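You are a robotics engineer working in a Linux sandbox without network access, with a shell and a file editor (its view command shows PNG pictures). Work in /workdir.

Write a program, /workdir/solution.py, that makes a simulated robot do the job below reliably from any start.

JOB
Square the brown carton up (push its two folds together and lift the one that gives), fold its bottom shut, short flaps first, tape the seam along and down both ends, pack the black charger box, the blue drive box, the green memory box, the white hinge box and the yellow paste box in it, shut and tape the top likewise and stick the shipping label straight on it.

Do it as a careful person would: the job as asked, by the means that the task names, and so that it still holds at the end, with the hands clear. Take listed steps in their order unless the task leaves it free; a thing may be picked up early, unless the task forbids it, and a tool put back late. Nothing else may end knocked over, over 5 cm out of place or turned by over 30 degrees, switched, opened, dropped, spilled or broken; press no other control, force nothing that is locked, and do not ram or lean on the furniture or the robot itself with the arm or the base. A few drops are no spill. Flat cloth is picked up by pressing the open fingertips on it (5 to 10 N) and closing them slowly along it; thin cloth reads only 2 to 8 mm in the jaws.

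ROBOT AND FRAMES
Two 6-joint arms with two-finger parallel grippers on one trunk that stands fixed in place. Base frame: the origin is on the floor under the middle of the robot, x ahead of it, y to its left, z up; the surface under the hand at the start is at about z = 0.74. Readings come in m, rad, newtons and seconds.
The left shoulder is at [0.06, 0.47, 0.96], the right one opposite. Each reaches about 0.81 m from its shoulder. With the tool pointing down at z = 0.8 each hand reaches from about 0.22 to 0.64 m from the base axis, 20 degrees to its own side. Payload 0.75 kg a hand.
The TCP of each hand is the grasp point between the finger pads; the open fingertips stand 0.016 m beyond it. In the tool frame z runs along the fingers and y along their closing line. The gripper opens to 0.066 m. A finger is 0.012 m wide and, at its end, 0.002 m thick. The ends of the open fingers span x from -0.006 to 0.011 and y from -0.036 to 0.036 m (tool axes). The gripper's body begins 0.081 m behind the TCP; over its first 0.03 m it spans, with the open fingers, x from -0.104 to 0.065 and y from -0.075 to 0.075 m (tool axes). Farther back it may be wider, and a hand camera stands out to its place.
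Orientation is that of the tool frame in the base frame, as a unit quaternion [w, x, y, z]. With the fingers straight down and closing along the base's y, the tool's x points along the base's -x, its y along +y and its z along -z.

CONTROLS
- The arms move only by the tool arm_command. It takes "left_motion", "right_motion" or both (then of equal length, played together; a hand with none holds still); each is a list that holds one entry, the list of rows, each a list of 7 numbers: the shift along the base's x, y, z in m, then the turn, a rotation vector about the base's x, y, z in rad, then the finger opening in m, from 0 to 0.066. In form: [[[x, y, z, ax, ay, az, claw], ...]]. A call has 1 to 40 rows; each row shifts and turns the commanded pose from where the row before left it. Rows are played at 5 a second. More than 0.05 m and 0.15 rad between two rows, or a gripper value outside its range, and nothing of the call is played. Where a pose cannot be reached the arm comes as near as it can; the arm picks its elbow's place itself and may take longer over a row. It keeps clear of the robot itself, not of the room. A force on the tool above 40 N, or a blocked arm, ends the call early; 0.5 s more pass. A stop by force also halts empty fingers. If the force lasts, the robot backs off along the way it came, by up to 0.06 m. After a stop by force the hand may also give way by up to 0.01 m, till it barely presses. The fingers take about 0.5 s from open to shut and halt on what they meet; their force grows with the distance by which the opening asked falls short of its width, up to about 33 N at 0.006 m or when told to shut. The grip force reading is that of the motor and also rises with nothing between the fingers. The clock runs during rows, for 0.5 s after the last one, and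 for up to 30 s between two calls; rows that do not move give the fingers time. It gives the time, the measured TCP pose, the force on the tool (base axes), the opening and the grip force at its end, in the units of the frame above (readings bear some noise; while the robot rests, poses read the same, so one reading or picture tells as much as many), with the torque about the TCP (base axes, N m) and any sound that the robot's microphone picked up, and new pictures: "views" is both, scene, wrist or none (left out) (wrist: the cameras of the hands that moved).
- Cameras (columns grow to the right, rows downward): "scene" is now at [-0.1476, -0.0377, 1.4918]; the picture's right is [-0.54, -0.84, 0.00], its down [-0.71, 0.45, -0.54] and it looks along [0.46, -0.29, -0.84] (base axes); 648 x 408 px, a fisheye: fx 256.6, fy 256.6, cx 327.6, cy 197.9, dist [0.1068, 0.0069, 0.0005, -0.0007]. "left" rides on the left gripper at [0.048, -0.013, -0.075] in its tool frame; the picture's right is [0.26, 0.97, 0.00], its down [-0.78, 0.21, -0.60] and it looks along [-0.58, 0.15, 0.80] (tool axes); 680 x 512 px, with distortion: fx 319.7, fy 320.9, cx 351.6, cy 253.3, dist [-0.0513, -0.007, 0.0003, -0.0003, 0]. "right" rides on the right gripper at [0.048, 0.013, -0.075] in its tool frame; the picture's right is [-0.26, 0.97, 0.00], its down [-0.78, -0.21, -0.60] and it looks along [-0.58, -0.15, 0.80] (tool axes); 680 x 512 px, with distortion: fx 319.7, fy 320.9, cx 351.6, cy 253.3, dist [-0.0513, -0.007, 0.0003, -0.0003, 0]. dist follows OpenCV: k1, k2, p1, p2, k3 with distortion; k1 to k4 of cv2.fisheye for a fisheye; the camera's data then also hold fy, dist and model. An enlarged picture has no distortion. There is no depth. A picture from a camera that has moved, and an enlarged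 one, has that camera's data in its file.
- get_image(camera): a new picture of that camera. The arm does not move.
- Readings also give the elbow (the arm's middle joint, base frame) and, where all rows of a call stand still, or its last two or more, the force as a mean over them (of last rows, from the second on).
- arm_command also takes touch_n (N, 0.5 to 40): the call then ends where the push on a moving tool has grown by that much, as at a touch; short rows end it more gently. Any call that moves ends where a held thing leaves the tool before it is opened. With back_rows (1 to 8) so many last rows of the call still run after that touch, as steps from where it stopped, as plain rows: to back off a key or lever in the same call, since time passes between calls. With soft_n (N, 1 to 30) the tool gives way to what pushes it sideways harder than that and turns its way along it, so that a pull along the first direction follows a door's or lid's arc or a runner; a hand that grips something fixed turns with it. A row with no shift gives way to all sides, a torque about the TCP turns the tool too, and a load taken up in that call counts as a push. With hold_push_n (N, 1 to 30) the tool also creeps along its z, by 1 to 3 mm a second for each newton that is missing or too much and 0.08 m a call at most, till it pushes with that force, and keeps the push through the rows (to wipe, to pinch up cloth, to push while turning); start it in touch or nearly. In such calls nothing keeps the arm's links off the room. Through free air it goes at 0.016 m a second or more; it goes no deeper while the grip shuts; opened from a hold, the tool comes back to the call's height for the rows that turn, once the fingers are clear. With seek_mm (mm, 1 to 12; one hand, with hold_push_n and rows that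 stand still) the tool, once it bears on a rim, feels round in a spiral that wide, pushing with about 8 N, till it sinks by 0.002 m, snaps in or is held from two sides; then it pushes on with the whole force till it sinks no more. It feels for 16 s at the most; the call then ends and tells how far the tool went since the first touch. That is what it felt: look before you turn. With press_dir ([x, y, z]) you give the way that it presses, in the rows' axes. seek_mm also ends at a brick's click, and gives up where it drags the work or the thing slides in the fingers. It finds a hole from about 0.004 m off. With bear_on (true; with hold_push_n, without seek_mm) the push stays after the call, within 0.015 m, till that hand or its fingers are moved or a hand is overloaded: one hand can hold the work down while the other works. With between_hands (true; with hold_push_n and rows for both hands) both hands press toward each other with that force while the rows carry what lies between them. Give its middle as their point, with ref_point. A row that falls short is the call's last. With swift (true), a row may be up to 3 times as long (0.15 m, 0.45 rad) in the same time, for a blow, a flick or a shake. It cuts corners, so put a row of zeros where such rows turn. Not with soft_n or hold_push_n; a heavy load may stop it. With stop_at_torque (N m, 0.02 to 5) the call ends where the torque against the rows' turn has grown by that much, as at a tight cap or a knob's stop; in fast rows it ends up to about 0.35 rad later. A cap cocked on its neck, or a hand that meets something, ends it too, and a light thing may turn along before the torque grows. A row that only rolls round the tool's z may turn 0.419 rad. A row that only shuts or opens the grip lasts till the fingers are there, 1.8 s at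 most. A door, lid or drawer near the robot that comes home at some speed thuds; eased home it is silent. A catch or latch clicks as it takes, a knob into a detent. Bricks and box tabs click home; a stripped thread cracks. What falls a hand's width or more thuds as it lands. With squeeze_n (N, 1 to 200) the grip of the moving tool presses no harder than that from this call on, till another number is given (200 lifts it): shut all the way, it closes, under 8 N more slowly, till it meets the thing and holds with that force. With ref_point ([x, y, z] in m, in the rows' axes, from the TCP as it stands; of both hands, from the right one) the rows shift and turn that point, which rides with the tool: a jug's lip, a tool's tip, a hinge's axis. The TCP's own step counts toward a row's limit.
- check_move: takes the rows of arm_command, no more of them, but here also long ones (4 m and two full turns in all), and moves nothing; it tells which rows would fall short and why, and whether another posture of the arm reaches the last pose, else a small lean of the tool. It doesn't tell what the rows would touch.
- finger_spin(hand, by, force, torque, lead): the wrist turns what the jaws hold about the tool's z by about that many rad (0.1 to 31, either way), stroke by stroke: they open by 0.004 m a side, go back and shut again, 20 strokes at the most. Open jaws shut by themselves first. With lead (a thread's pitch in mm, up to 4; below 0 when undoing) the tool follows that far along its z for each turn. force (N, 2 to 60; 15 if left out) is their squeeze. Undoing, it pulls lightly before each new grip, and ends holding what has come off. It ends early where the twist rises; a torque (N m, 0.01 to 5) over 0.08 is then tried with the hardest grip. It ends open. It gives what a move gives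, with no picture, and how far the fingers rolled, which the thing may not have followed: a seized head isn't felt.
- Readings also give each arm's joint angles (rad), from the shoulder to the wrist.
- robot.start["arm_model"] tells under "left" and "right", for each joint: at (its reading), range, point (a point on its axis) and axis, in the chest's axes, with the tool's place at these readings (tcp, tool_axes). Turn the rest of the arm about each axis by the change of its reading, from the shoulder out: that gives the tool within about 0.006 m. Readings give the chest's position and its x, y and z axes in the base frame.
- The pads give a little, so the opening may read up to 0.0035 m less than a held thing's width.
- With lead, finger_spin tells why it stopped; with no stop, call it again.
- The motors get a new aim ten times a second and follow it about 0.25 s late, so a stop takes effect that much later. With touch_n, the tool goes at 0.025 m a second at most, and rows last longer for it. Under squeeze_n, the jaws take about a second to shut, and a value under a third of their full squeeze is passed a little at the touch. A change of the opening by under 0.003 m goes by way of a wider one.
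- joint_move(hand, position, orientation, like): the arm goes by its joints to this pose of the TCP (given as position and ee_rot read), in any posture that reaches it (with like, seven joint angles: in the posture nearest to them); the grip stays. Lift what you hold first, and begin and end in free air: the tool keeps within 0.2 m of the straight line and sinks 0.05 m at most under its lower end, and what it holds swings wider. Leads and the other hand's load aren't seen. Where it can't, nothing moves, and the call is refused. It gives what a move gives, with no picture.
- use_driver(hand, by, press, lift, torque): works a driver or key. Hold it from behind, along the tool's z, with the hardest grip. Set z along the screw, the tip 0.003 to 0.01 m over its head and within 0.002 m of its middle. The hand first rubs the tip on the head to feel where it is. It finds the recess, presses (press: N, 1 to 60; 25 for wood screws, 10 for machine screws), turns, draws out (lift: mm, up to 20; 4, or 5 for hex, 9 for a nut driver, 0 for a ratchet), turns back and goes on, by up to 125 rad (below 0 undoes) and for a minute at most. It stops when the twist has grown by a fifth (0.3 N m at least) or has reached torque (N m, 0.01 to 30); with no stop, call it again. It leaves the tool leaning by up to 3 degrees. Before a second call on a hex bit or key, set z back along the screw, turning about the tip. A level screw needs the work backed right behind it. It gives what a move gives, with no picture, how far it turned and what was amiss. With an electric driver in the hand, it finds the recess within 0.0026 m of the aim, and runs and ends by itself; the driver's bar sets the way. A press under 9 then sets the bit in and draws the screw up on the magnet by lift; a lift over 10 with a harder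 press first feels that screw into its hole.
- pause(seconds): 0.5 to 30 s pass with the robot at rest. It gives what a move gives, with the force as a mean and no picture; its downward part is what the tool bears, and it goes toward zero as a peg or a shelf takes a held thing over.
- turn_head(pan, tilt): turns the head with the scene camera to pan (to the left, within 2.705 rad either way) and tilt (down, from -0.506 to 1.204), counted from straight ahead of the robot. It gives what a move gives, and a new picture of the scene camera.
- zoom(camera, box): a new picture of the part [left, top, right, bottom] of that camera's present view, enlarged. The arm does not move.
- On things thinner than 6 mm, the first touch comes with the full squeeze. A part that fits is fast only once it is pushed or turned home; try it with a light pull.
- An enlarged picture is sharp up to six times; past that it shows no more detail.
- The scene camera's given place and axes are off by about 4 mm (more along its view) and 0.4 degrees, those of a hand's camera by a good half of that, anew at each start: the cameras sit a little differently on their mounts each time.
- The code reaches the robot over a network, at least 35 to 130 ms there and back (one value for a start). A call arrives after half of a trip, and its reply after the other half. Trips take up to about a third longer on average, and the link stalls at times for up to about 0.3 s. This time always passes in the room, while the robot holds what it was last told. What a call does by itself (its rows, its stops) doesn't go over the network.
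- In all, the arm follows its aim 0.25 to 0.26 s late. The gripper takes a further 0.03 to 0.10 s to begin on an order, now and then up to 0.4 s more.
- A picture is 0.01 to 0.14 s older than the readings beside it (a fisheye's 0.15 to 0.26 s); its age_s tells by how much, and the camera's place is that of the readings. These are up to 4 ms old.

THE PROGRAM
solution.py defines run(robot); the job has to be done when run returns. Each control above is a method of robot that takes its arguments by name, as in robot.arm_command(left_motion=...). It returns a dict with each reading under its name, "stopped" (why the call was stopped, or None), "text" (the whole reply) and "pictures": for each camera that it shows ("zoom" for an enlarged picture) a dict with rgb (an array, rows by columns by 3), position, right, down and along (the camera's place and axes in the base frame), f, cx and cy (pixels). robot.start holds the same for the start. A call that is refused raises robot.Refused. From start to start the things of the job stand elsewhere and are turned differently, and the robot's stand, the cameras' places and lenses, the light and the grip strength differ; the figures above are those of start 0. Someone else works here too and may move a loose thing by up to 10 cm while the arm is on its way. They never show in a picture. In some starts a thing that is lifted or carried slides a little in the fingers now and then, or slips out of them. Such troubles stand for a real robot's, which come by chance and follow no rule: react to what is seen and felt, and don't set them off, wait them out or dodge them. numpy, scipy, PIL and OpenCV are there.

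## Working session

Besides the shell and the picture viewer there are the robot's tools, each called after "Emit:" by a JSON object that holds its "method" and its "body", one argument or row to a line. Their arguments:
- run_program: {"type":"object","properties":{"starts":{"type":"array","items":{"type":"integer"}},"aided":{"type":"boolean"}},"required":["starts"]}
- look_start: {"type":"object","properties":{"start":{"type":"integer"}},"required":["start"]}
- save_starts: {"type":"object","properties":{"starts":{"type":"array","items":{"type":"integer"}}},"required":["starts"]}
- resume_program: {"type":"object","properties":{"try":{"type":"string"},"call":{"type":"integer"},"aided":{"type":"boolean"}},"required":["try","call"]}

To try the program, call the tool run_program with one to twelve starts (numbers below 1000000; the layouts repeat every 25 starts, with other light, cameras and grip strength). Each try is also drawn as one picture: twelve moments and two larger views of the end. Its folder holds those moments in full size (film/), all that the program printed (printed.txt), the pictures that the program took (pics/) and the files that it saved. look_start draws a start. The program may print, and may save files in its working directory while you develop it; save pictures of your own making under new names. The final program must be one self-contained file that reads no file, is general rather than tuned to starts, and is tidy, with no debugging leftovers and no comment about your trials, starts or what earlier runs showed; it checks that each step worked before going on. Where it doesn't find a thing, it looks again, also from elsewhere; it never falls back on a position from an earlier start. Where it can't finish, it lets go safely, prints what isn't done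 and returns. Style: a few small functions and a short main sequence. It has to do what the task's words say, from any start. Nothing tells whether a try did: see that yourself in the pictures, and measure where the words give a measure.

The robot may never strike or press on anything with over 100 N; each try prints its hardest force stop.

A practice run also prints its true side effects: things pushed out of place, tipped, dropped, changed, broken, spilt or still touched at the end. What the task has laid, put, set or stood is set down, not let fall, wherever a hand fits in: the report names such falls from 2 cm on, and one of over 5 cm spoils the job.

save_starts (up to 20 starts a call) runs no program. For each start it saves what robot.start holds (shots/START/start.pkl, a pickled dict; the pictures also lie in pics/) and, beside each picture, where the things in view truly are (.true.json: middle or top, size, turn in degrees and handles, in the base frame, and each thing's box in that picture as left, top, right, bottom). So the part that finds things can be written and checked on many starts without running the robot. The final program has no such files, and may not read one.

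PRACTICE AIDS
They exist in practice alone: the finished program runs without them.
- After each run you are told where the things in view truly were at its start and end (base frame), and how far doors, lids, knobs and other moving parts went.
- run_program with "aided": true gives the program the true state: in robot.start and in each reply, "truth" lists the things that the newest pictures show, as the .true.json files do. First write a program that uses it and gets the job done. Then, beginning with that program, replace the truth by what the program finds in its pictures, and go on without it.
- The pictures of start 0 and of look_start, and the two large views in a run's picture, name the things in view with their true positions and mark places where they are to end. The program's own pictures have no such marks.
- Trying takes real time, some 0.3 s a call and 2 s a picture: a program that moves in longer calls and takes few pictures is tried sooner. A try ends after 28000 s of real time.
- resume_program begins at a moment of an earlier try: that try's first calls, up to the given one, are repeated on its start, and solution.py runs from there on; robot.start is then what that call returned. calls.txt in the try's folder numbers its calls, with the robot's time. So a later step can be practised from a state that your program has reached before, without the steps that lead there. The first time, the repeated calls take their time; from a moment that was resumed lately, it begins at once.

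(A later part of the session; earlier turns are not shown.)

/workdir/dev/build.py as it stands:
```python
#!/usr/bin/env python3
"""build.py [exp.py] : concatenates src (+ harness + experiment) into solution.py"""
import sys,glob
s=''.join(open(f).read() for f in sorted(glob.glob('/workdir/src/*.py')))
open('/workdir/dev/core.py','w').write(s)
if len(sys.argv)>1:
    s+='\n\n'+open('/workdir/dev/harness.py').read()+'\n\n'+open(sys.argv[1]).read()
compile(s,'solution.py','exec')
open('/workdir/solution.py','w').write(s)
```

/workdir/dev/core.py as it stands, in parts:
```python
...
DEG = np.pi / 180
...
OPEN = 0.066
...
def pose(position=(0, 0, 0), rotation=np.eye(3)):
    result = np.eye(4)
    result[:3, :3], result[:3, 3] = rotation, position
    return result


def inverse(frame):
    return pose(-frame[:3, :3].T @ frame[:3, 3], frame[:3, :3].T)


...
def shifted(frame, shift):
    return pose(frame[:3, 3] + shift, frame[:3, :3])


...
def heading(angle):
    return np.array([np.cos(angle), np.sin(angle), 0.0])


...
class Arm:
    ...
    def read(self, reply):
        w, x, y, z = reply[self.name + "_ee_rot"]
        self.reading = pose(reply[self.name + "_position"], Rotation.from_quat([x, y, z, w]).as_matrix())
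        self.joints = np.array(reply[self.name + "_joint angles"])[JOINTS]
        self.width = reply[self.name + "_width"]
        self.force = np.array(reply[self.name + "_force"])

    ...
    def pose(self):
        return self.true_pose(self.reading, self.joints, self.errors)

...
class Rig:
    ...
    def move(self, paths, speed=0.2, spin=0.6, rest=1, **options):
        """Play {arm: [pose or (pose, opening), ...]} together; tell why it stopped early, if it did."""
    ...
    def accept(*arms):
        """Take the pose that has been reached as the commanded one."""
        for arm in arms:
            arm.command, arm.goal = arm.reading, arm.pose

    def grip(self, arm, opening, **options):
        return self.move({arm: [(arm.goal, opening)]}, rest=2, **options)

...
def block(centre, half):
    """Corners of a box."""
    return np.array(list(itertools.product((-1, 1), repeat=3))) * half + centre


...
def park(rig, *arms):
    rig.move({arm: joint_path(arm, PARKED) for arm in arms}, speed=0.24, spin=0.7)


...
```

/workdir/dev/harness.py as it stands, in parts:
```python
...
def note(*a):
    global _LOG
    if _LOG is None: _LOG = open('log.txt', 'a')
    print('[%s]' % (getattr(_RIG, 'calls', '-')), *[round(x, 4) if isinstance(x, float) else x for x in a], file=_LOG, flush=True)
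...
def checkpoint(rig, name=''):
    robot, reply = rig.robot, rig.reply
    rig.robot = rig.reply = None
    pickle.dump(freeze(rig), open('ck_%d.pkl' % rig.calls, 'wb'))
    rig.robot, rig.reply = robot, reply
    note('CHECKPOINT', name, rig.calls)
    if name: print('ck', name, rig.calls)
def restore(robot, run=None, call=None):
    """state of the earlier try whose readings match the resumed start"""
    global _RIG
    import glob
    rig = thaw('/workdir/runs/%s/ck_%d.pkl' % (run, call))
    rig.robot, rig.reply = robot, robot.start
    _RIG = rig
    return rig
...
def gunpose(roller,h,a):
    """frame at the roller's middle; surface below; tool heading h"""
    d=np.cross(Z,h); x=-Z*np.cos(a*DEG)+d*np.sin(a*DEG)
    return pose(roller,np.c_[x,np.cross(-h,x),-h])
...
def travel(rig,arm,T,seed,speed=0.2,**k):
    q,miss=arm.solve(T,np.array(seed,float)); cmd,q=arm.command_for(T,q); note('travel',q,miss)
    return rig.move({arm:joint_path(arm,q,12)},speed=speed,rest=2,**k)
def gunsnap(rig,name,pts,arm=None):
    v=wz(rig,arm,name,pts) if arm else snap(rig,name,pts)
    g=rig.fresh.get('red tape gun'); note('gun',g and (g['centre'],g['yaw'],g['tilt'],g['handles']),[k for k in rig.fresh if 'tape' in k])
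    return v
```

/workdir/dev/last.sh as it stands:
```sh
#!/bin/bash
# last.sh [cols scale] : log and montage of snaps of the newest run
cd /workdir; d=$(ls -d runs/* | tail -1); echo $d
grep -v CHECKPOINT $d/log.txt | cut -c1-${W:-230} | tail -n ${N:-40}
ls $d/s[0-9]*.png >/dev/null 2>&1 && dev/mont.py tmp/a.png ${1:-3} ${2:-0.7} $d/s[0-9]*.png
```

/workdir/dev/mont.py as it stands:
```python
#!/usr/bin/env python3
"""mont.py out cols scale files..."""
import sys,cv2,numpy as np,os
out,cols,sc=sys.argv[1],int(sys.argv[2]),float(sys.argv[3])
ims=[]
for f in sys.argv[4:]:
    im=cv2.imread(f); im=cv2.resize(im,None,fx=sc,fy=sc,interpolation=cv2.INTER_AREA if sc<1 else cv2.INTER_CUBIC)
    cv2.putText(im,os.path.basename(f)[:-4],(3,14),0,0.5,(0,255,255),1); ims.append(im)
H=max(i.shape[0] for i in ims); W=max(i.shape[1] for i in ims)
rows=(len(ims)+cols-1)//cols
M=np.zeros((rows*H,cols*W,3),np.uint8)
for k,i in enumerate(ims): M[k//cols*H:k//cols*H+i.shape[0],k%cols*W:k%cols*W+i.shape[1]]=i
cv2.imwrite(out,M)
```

```bash
cd /workdir; dev/last.sh 3 0.8
```

```text
runs/021_start19
[55] t99  L p[0.541 0.047 0.82 ] e[ -6   7 -23] r2.0 F[-1  0 -2] w0.0 q[0.6 0.8 1.2 0.7 0.6 0.1] 
[55] travel [ 0.634  1.021  0.549  0.501  1.381 -1.422] 0.0585
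[56] t105  L p[0.5   0.025 0.88 ] e[ 1  5 -4] r2.6 F[-7  5  0] w0.0 q[ 0.6  1.1  0.5  0.5  1.5 -1.4] 
[57] t107  R p[ 0.47  -0.105  0.978] e[ -2  -3 -12] r1.5 F[ 0  0 -2] w21.6 q[ 0.9  0.3  1.6 -0.9  0.7  0.8] 
[59] gun ([0.485, -0.146, 0.938], -57.0, 88, [[0.45, -0.095, 1.01]]) ['red tape gun']
[59] roller [ 0.494 -0.176  0.788]
[60] t111  R p[ 0.474 -0.1    0.947] e[3 2 7] r1.7 F[0 0 8] w21.6 q[ 0.9  0.4  1.7 -1.1  0.6  1. ] 
[62] gun ([0.493, -0.142, 0.91], -54.0, 89, [[0.453, -0.088, 0.978]]) ['red tape gun']
[62] roller [ 0.508 -0.169  0.758]
[63] t114  R p[ 0.456 -0.08   0.94 ] e[  7 -11  -1] r2.5 F[-1 -6  6] w21.9 q[ 1.   0.4  1.7 -1.1  0.7  1. ] 
[65] gun ([0.475, -0.125, 0.907], -54.0, 90, [[0.433, -0.066, 0.968]]) ['red tape gun']
[65] roller [ 0.488 -0.155  0.753]
[66] t118  R p[ 0.572 -0.258  0.951] e[ -7  -3 -18] r2.1 F[-6  0 -5] w21.7 q[ 0.2  0.4  1.6  1.   0.7 -0.8] 
[67] t121  R p[ 0.577 -0.255  0.925] e[-2 -1 -3] r1.5 F[1 0 2] w21.7 q[ 0.2  0.4  1.6  1.2  0.7 -0.9] 
[69] gun ([0.561, -0.249, 0.868], 125.0, 90, [[0.577, -0.272, 0.959]]) ['red tape gun']
[69] roller [ 0.496 -0.168  0.759]
[70] t125  R p[ 0.553 -0.218  0.918] e[  3  -4 -11] r1.8 F[4 0 2] w21.8 q[ 0.3  0.4  1.7  1.2  0.6 -0.9] 
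[72] gun ([0.534, -0.21, 0.861], 126.0, 90, [[0.554, -0.237, 0.95]]) ['red tape gun']
[72] roller [ 0.471 -0.131  0.752]
[73] t128  R p[ 0.544 -0.218  0.954] e[ -6  -4 -35] r3.6 F[ 0  1 -8] w21.7 q[ 0.3  0.3  1.7  1.   0.6 -0.7] 
[75] gun ([0.524, -0.212, 0.898], 131.0, 87, [[0.546, -0.235, 0.987]]) ['red tape gun']
[75] roller [ 0.456 -0.138  0.787]
```

View /workdir/tmp/a.png

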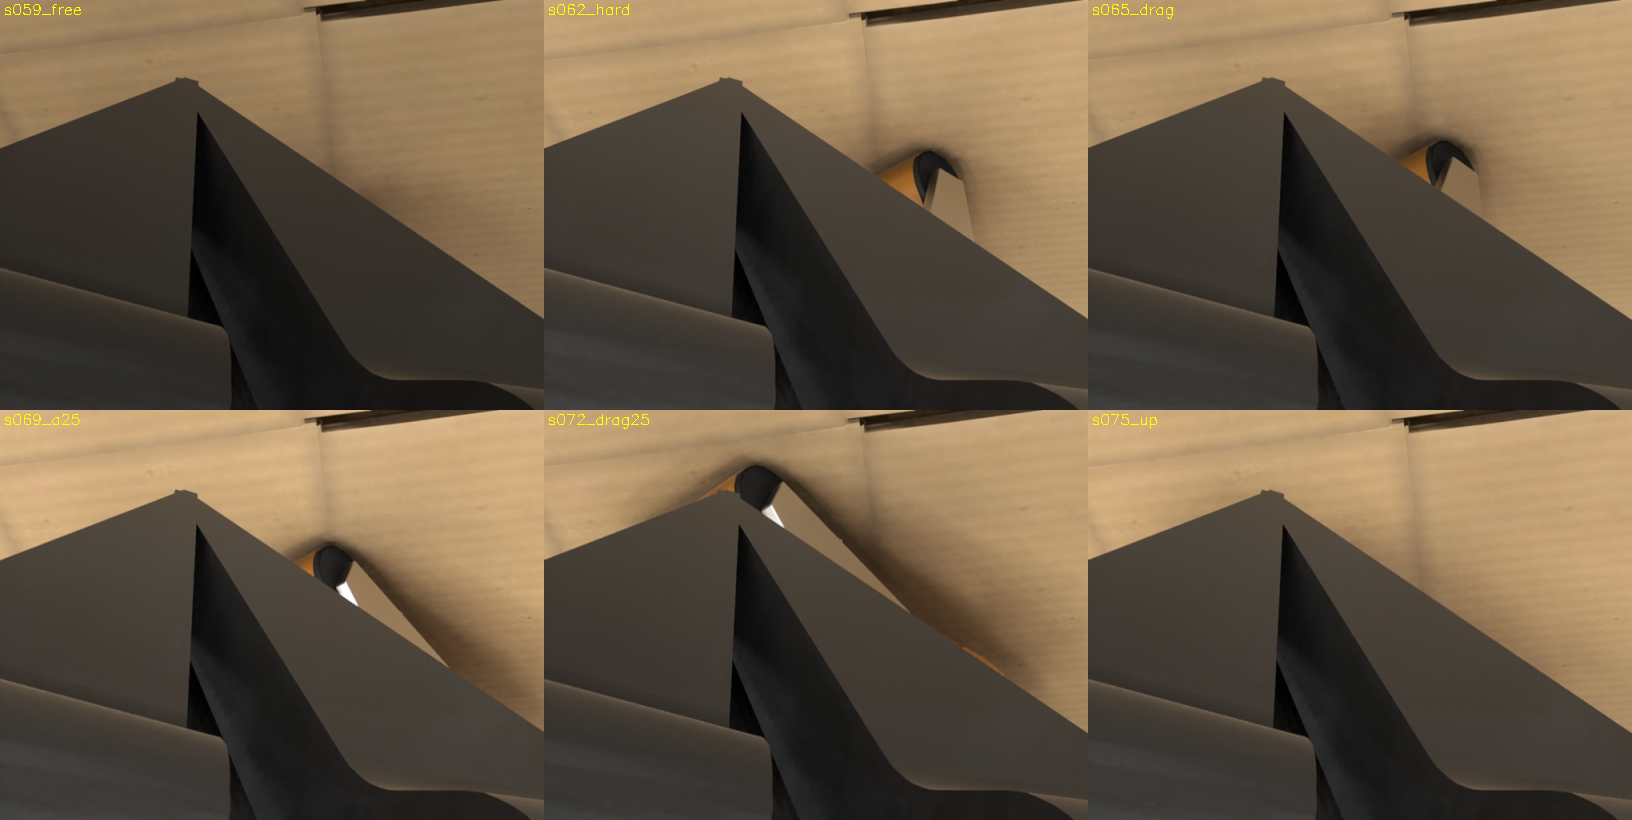

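```bash
cd /workdir; ls runs/021_start19/film; python3 -c "
import cv2,glob
for f in sorted(glob.glob('runs/021_start19/film/*'))[-3:]: print(f,cv2.imread(f).shape)
print(cv2.imread('runs/021_start19/film.png').shape)"; tail -5 runs/021_start19/calls.txt | cut -c1-300
```

```text
00_83s.png
01_93s.png
02_93s.png
03_99s.png
04_105s.png
05_105s.png
06_114s.png
07_114s.png
08_121s.png
09_128s.png
10_128s.png
11_128s.png
runs/021_start19/film/09_128s.png (400, 640, 3)
runs/021_start19/film/10_128s.png (400, 640, 3)
runs/021_start19/film/11_128s.png (400, 640, 3)
(1000, 1280, 3)
71 125.1 s get_image
72 125.2 s zoom
73 127.9 s arm_command
74 128.0 s get_image
75 128.1 s zoom
```

View /workdir/runs/021_start19/film.png

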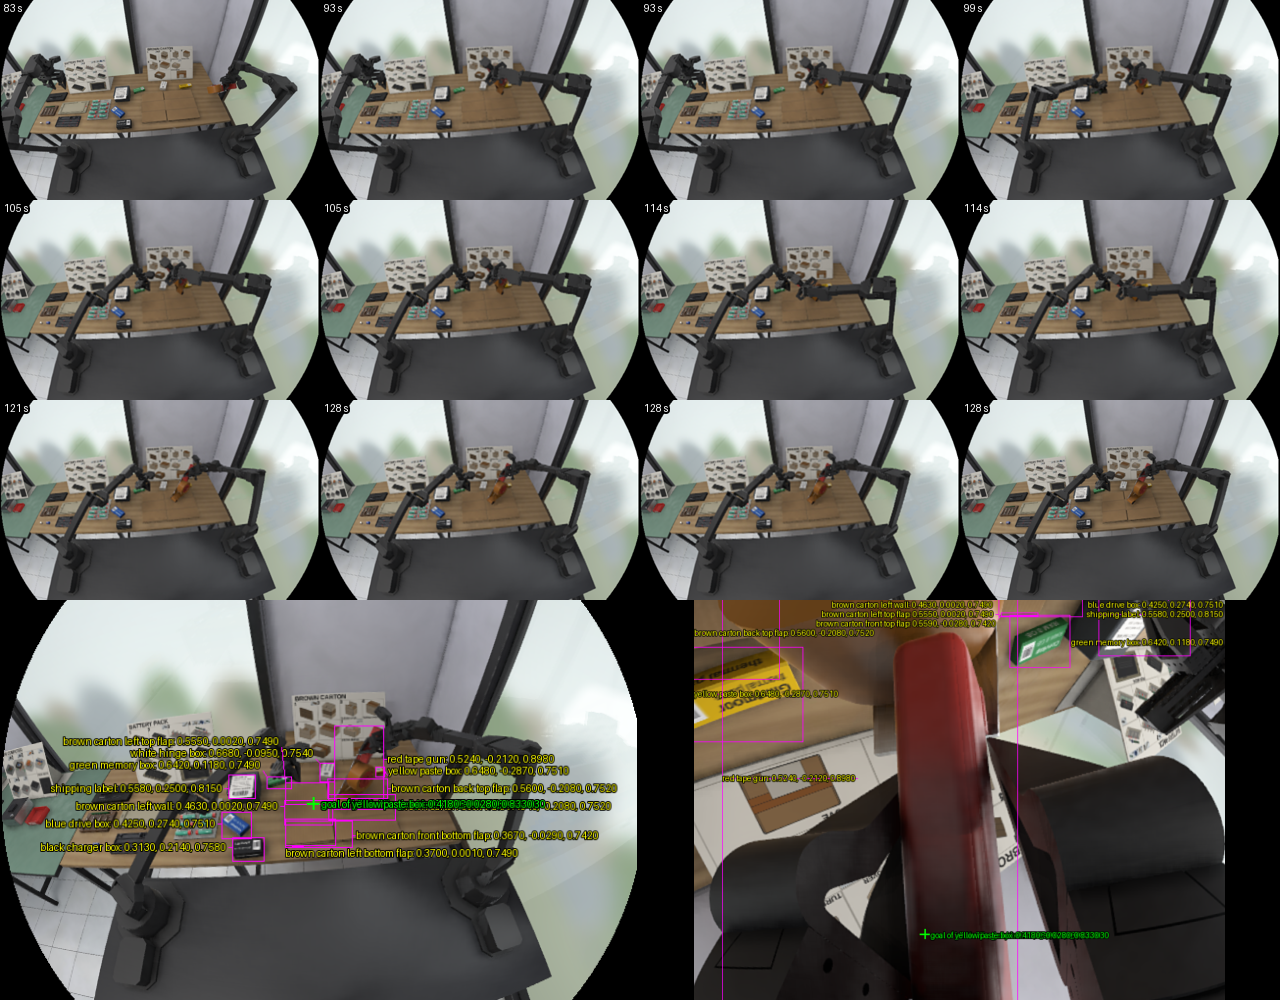

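```bash
cd /workdir; cat > dev/e.py <<'E'
def run(robot):
    rig=restore(robot,'021_start19',59); L,R=rig.arms
    for a in rig.arms: a.read(robot.start)
    rig.accept(L,R); rig.calls=75
    h=heading(35*DEG); d=np.cross(Z,h); p=np.array([0.48,-0.14,0.77])
    rig.grip(L,OPEN)
    V=block(p,[0.06,0.06,0.04])
    gunsnap(rig,'a',V); gunsnap(rig,'b',V,L)
    rig.move({R:[shifted(R.goal,0.06*Z)]},speed=0.05)
    gunsnap(rig,'c',block(p,[0.09,0.09,0.08])); gunsnap(rig,'d',V,L)
E
dev/build.py dev/e.py
```

```text
(no output)
```

Emit:
{"method": "resume_program", "body": {
  "try": "021_start19",
  "call": 75,
  "aided": true
}}

```text
start 19: the program ran to its end; ended at 132 s after 8 calls; force stops 0; side effects: sp gun is still touched; picture: runs/022_start19/film.png
truly, at the start (base frame, m): brown carton middle [0.46, -0.025, 0.742], turned -90.0 degrees; black charger box middle [0.313, 0.214, 0.758], turned -87.0 degrees; brown carton inside top [0.415, -0.025, 0.833], turned -90.0 degrees; blue drive box middle [0.425, 0.274, 0.751], turned 50.0 degrees; green memory box middle [0.642, 0.118, 0.749], turned -72.0 degrees; white hinge box middle [0.668, -0.095, 0.754], turned 164.0 degrees; yellow paste box middle [0.648, -0.287, 0.751], turned -82.0 degrees; shipping label middle [0.558, 0.25, 0.815], turned -90.0 degrees; brown carton back bottom flap middle [0.364, -0.205, 0.752], turned to 0.0 degrees (shut 90.0, open 0.0); label feeder middle [0.581, 0.25, 0.777], turned -90.0 degrees; brown carton back wall middle [0.46, -0.205, 0.752], turned to 178.0 degrees (shut 90.0, open 0.0); brown carton front bottom flap middle [0.364, -0.025, 0.742], turned to 0.0 degrees (shut 90.0, open 0.0); brown carton left bottom flap middle [0.368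, 0.005, 0.749], turned to 0.0 degrees (shut 90.0, open 0.0); lithium cell middle [0.396, 0.393, 0.755], turned 90.0 degrees; lithium cell middle [0.434, 0.393, 0.755], turned -90.0 degrees; brown carton left wall middle [0.46, 0.005, 0.749], turned to 2.0 degrees (shut 90.0, open 0.0)
truly, at the end (base frame, m): brown carton middle [0.463, -0.028, 0.742], turned -90.0 degrees; black charger box middle [0.313, 0.214, 0.758], turned -87.0 degrees; brown carton inside top [0.418, -0.028, 0.833], turned -90.0 degrees; blue drive box middle [0.425, 0.274, 0.751], turned 50.0 degrees; green memory box middle [0.642, 0.118, 0.749], turned -72.0 degrees; white hinge box middle [0.668, -0.095, 0.754], turned 164.0 degrees; yellow paste box middle [0.648, -0.287, 0.751], turned -82.0 degrees; shipping label middle [0.558, 0.25, 0.815], turned -90.0 degrees; red tape gun middle [0.527, -0.212, 0.955], turned 132.0 degrees; brown carton left wall middle [0.463, 0.002, 0.749], turned to 2.0 degrees (shut 90.0, open 0.0); brown carton left top flap middle [0.555, 0.002, 0.749], turned to 0.3 degrees (shut 90.0, open 0.0); brown carton front top flap middle [0.559, -0.028, 0.742], turned to 0.0 degrees (shut 90.0, open 0.0); brown carton left bottom flap middle [0.37, 0.001, 0.749], turned to 0.0 degrees (shut 90.0, open 0.0); brown carton front bottom flap middle [0.367, -0.029, 0.742], turned to 0.0 degrees (shut 90.0, open 0.0); label feeder middle [0.581, 0.25, 0.777], turned -90.0 degrees; brown carton back top flap middle [0.56, -0.208, 0.752], turned to 0.3 degrees (shut 90.0, open 0.0)
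truly, parts that move: brown carton back bottom flap turns from 90 (shut) to 0 (open) degrees: 0 at the start, 0 to 0 on the way, 0 at the end; brown carton back wall turns from 90 (shut) to 0 (open) degrees: 178 at the start, 178 to 178 on the way, 178 at the end; brown carton front bottom flap turns from 90 (shut) to 0 (open) degrees: 0 at the start, 0 to 0 on the way, 0 at the end; brown carton left bottom flap turns from 90 (shut) to 0 (open) degrees: 0 at the start, 0 to 0 on the way, 0 at the end; brown carton left wall turns from 90 (shut) to 0 (open) degrees: 2 at the start, 2 to 2 on the way, 2 at the end; brown carton right bottom flap turns from 90 (shut) to 0 (open) degrees: -0 at the start, -0 to -0 on the way, -0 at the end; brown carton back top flap turns from 90 (shut) to 0 (open) degrees: 0 at the start, 0 to 0.3 on the way, 0.3 at the end; brown carton front top flap turns from 90 (shut) to 0 (open) degrees: 0 at the start, 0 to 0 on the way, 0 at the end
```

```bash
cd /workdir; dev/last.sh 2 0.9 | grep -v snap
```

```text
runs/022_start19
[76] t129  L p[0.499 0.023 0.878] e[ 0  0 -1] r0.2 F[-3  2  0] w66.3 q[ 0.6  1.1  0.4  0.5  1.5 -1.4] 
[77] gun ([0.525, -0.214, 0.898], 131.0, 87, [[0.547, -0.236, 0.988]]) ['red tape gun']
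[79] gun ([0.525, -0.214, 0.899], 131.0, 87, [[0.547, -0.236, 0.988]]) ['red tape gun']
[80] t132  R p[ 0.548 -0.218  1.011] e[ 3  2 -3] r0.3 F[ 0  1 -8] w21.7 q[ 0.3  0.3  1.5  0.8  0.8 -0.5] 
[81] gun ([0.527, -0.212, 0.955], 132.0, 87, [[0.55, -0.234, 1.045]]) ['red tape gun']
[83] gun ([0.527, -0.212, 0.955], 132.0, 87, [[0.55, -0.234, 1.045]]) ['red tape gun']
```

View /workdir/tmp/a.png

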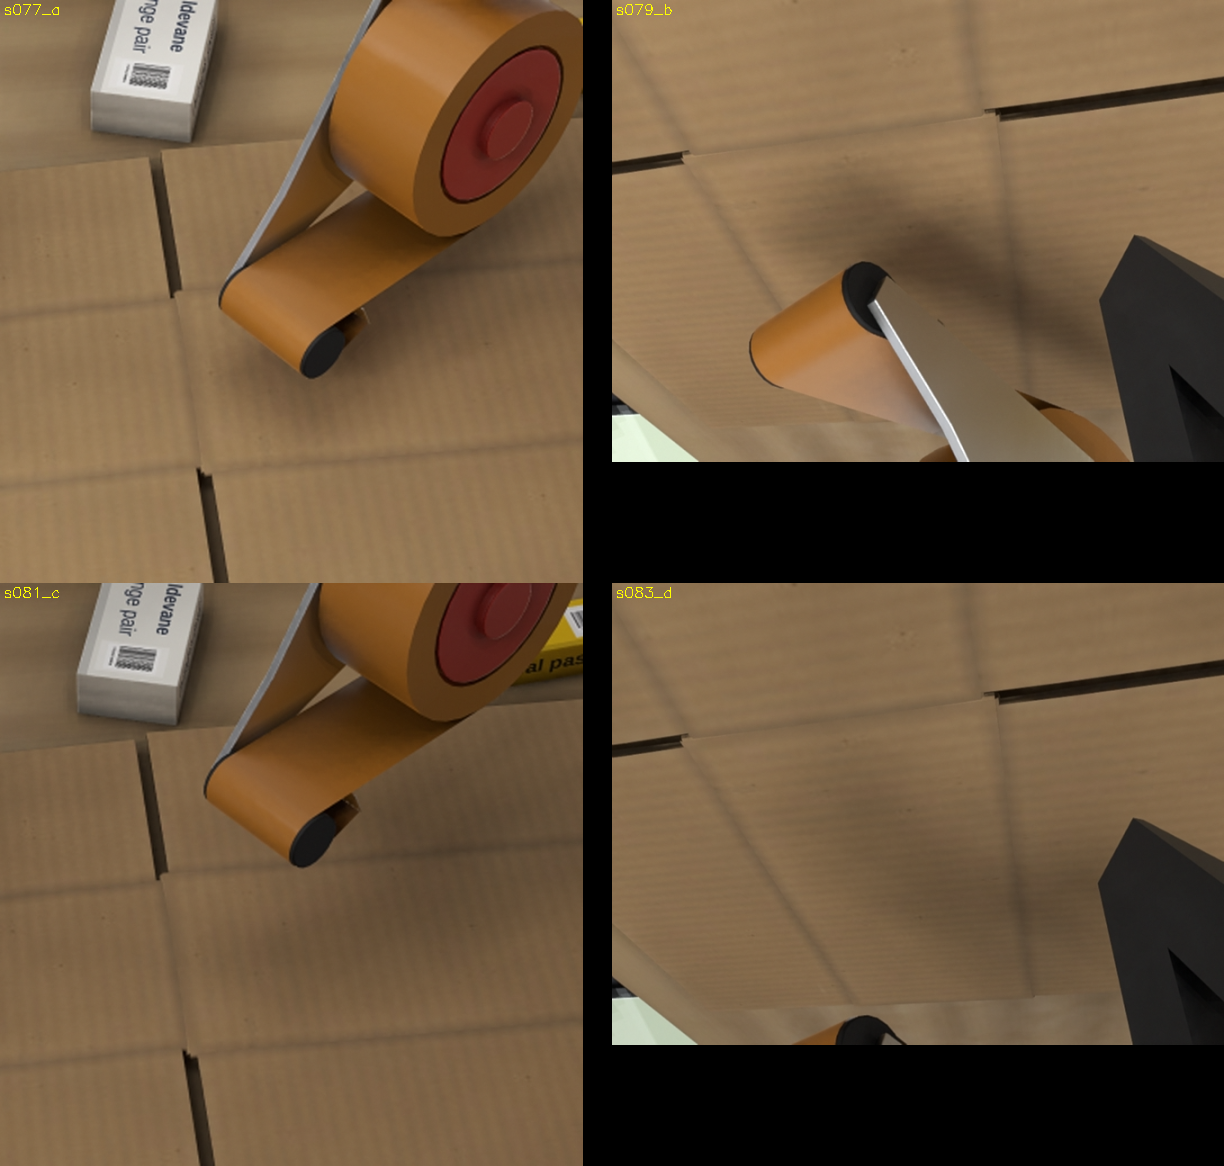

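```bash
cd /workdir
cat > dev/e.py <<'E'
def run(robot):
    rig=restore(robot,'020_start19',54); L,R=rig.arms
    rig.move({L:[shifted(L.goal,0.12*Z)]}); park(rig,L)
    def G(p,h,a): return gunpose(np.array(p),h,a)@rig.hold
    def shot(n): p=(R.pose@inverse(rig.hold))[:3,3]; gunsnap(rig,n,block(p,[0.08,0.08,0.04])); note('roller',p)
    h=heading(35*DEG); d=np.cross(Z,h); p=np.array([0.47,-0.2,0.80])
    rig.move({R:[G(p,h,-8)]},speed=0.1)
    rig.move({R:[G(p-0.07*Z,h,-8)]},speed=0.03,rest=10)
    rig.move({R:[G(p-0.07*Z+0.05*d,h,-8)]},speed=0.02,rest=2)
    rig.move({R:[G(p+0.02*Z+0.05*d,h,10)]},speed=0.05,rest=2)
    shot('hard')
    h=heading(88*DEG); d=np.cross(Z,h); p=np.array([0.475,-0.002,0.80])
    rig.move({R:[G(p+0.03*Z,h,-20),G(p,h,-20)]},speed=0.1)
    rig.move({R:[G(p-0.05*Z,h,-20)]},speed=0.03,rest=5)
    shot('on')
    rig.move({R:[G(p-0.05*Z+0.07*d,h,-20)]},speed=0.02,rest=2)
    rig.move({R:[G(p+0.02*Z+0.07*d,h,-20)]},speed=0.05,rest=2)
    shot('end')
    checkpoint(rig,'end')
E
dev/build.py dev/e.py
```

```text
(no output)
```

Emit:
{"method": "resume_program", "body": {
  "try": "020_start19",
  "call": 54,
  "aided": true
}}

```text
start 19: the program ran to its end; ended at 132 s after 13 calls; force stops 0; side effects: sp gun is still touched; picture: runs/023_start19/film.png
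truly, at the start (base frame, m): brown carton middle [0.46, -0.025, 0.742], turned -90.0 degrees; black charger box middle [0.313, 0.214, 0.758], turned -87.0 degrees; brown carton inside top [0.415, -0.025, 0.833], turned -90.0 degrees; blue drive box middle [0.425, 0.274, 0.751], turned 50.0 degrees; green memory box middle [0.642, 0.118, 0.749], turned -72.0 degrees; white hinge box middle [0.668, -0.095, 0.754], turned 164.0 degrees; yellow paste box middle [0.648, -0.287, 0.751], turned -82.0 degrees; shipping label middle [0.558, 0.25, 0.815], turned -90.0 degrees; brown carton back bottom flap middle [0.364, -0.205, 0.752], turned to 0.0 degrees (shut 90.0, open 0.0); label feeder middle [0.581, 0.25, 0.777], turned -90.0 degrees; brown carton back wall middle [0.46, -0.205, 0.752], turned to 178.0 degrees (shut 90.0, open 0.0); brown carton front bottom flap middle [0.364, -0.025, 0.742], turned to 0.0 degrees (shut 90.0, open 0.0); brown carton left bottom flap middle [0.368, 0.005, 0.749], turned to 0.0 degrees (shut 90.0, open 0.0); lithium cell middle [0.396, 0.393, 0.755], turned 90.0 degrees; lithium cell middle [0.434, 0.393, 0.755], turned -90.0 degrees; brown carton left wall middle [0.46, 0.005, 0.749], turned to 2.0 degrees (shut 90.0, open 0.0)
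truly, at the end (base frame, m): brown carton middle [0.463, -0.028, 0.742], turned -90.0 degrees; black charger box middle [0.313, 0.214, 0.758], turned -87.0 degrees; blue drive box middle [0.425, 0.274, 0.751], turned 50.0 degrees; green memory box middle [0.642, 0.118, 0.749], turned -72.0 degrees; white hinge box middle [0.668, -0.095, 0.754], turned 164.0 degrees; yellow paste box middle [0.648, -0.287, 0.751], turned -82.0 degrees; shipping label middle [0.558, 0.25, 0.815], turned -90.0 degrees; red tape gun middle [0.404, -0.003, 0.935], turned -12.0 degrees; brown carton left bottom flap middle [0.371, 0.001, 0.749], turned to 0.0 degrees (shut 90.0, open 0.0); brown carton front bottom flap middle [0.367, -0.029, 0.742], turned to 0.0 degrees (shut 90.0, open 0.0); brown carton left wall middle [0.463, 0.002, 0.749], turned to 2.0 degrees (shut 90.0, open 0.0); brown carton left top flap middle [0.555, 0.002, 0.749], turned to 0.2 degrees (shut 90.0, open 0.0); brown carton front top flap middle [0.559, -0.028, 0.742], turned to 0.0 degrees (shut 90.0, open 0.0); brown carton back bottom flap middle [0.367, -0.209, 0.752], turned to 0.3 degrees (shut 90.0, open 0.0); brown carton back wall middle [0.464, -0.208, 0.752], turned to 178.0 degrees (shut 90.0, open 0.0); lithium cell middle [0.396, 0.477, 0.755], turned -90.0 degrees
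truly, parts that move: brown carton back bottom flap turns from 90 (shut) to 0 (open) degrees: 0 at the start, 0 to 0.3 on the way, 0.3 at the end; brown carton back wall turns from 90 (shut) to 0 (open) degrees: 178 at the start, 178 to 178 on the way, 178 at the end; brown carton front bottom flap turns from 90 (shut) to 0 (open) degrees: 0 at the start, 0 to 0 on the way, 0 at the end; brown carton left bottom flap turns from 90 (shut) to 0 (open) degrees: 0 at the start, 0 to 0 on the way, 0 at the end; brown carton left wall turns from 90 (shut) to 0 (open) degrees: 2 at the start, 2 to 2 on the way, 2 at the end; brown carton right bottom flap turns from 90 (shut) to 0 (open) degrees: -0 at the start, -0 to -0 on the way, 0 at the end; brown carton back top flap turns from 90 (shut) to 0 (open) degrees: 0 at the start, 0 to 0 on the way, 0 at the end; brown carton front top flap turns from 90 (shut) to 0 (open) degrees: 0 at the start, 0 to 0 on the way, 0 at the end
ck end 67
```

```bash
cd /workdir; dev/last.sh 3 0.8 | grep -v snap
```

```text
runs/023_start19
[55] t99  L p[0.541 0.046 0.84 ] e[ -6   6 -22] r1.9 F[-1  0 -2] w0.0 q[0.6 0.8 1.2 0.7 0.7 0.1] 
[56] t103  L p[0.351 0.5   1.119] e[ 5 -3  3] r1.3 F[ 3 -1  2] w0.0 q[-0.1 -0.3  1.7  0.   1.6 -0.1] 
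[57] t105  R p[ 0.483 -0.196  0.98 ] e[ -2  -2 -24] r3.5 F[ 4  3 -5] w21.6 q[ 0.6  0.1  1.9 -0.2  0.4  0.2] 
[58] t110  R p[ 0.495 -0.189  0.964] e[ 9  6 30] r4.5 F[ 0  1 21] w21.6 q[ 0.6  0.2  1.9 -0.5  0.2  0.5] 
[59] t114  R p[ 0.469 -0.158  0.962] e[12 -4 28] r4.2 F[-1 -3 20] w22.6 q[ 0.7  0.2  1.9 -0.8  0.3  0.8] 
[60] t117  R p[ 0.486 -0.206  0.982] e[ -7  -1 -31] r3.9 F[ 0  1 -6] w21.6 q[ 0.4  0.1  1.9  0.6  0.5 -0.4] 
[61] gun ([0.477, -0.22, 0.925], 154.0, 86, [[0.482, -0.214, 1.02]]) ['red tape gun']
[61] roller [ 0.423 -0.167  0.791]
[62] t121  R p[0.434 0.013 0.984] e[ -3  -2 -16] r2.4 F[ 0  0 -2] w21.6 q[ 0.8  0.4  1.4  0.6  0.6 -1.1] 
[63] t124  R p[0.438 0.018 0.958] e[0 3 8] r1.0 F[-1  1  9] w21.6 q[ 0.8  0.5  1.5  0.8  0.4 -1.3] 
[64] gun ([0.478, 0.005, 0.912], -5.0, 88, [[0.427, 0.008, 0.993]]) ['red tape gun']
[64] roller [0.477 0.004 0.758]
[65] t129  R p[0.376 0.018 0.953] e[8 0 3] r1.8 F[4 3 6] w21.7 q[ 0.9  0.4  1.7  0.7  0.3 -1.2] 
[66] t131  R p[0.365 0.013 0.98 ] e[ -2  -5 -40] r4.8 F[ 1  0 -7] w21.6 q[ 0.9  0.3  1.6  0.5  0.5 -0.9] 
[67] gun ([0.404, -0.003, 0.935], -12.0, 85, [[0.353, 0.004, 1.015]]) ['red tape gun']
[67] roller [ 0.392 -0.018  0.78 ]
```

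View /workdir/tmp/a.png

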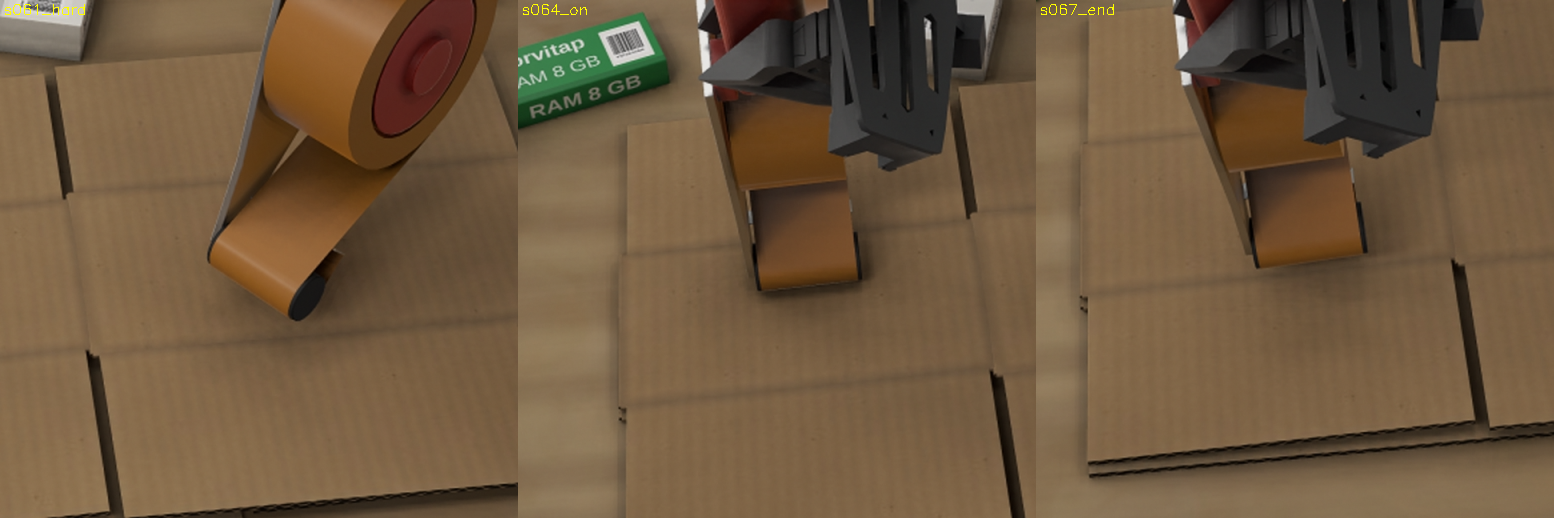

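```bash
cd /workdir; ls; ls src dev runs
```

```text
dev
pics
runs
shots
solution.py
src
start0
tmp
dev:
__pycache__
build.py
calib_start.py
core.py
dv.py
e.py
exp1.py
fiterr.py
harness.py
kin.py
last.sh
lib0.py
mont.py
pickposes.py
sfm.py

runs:
003_start0
004_start0
005_start18
005_start43
006_start0
006_start18
007_start19
008_start19
009_start19
010_start19
011_start19
012_start19
013_start19
014_start19
015_start19
016_start19
017_start19
018_start19
019_start19
020_start19
021_start19
022_start19
023_start19

src:
10_geometry.py
20_robot.py
30_calibrate.py
```

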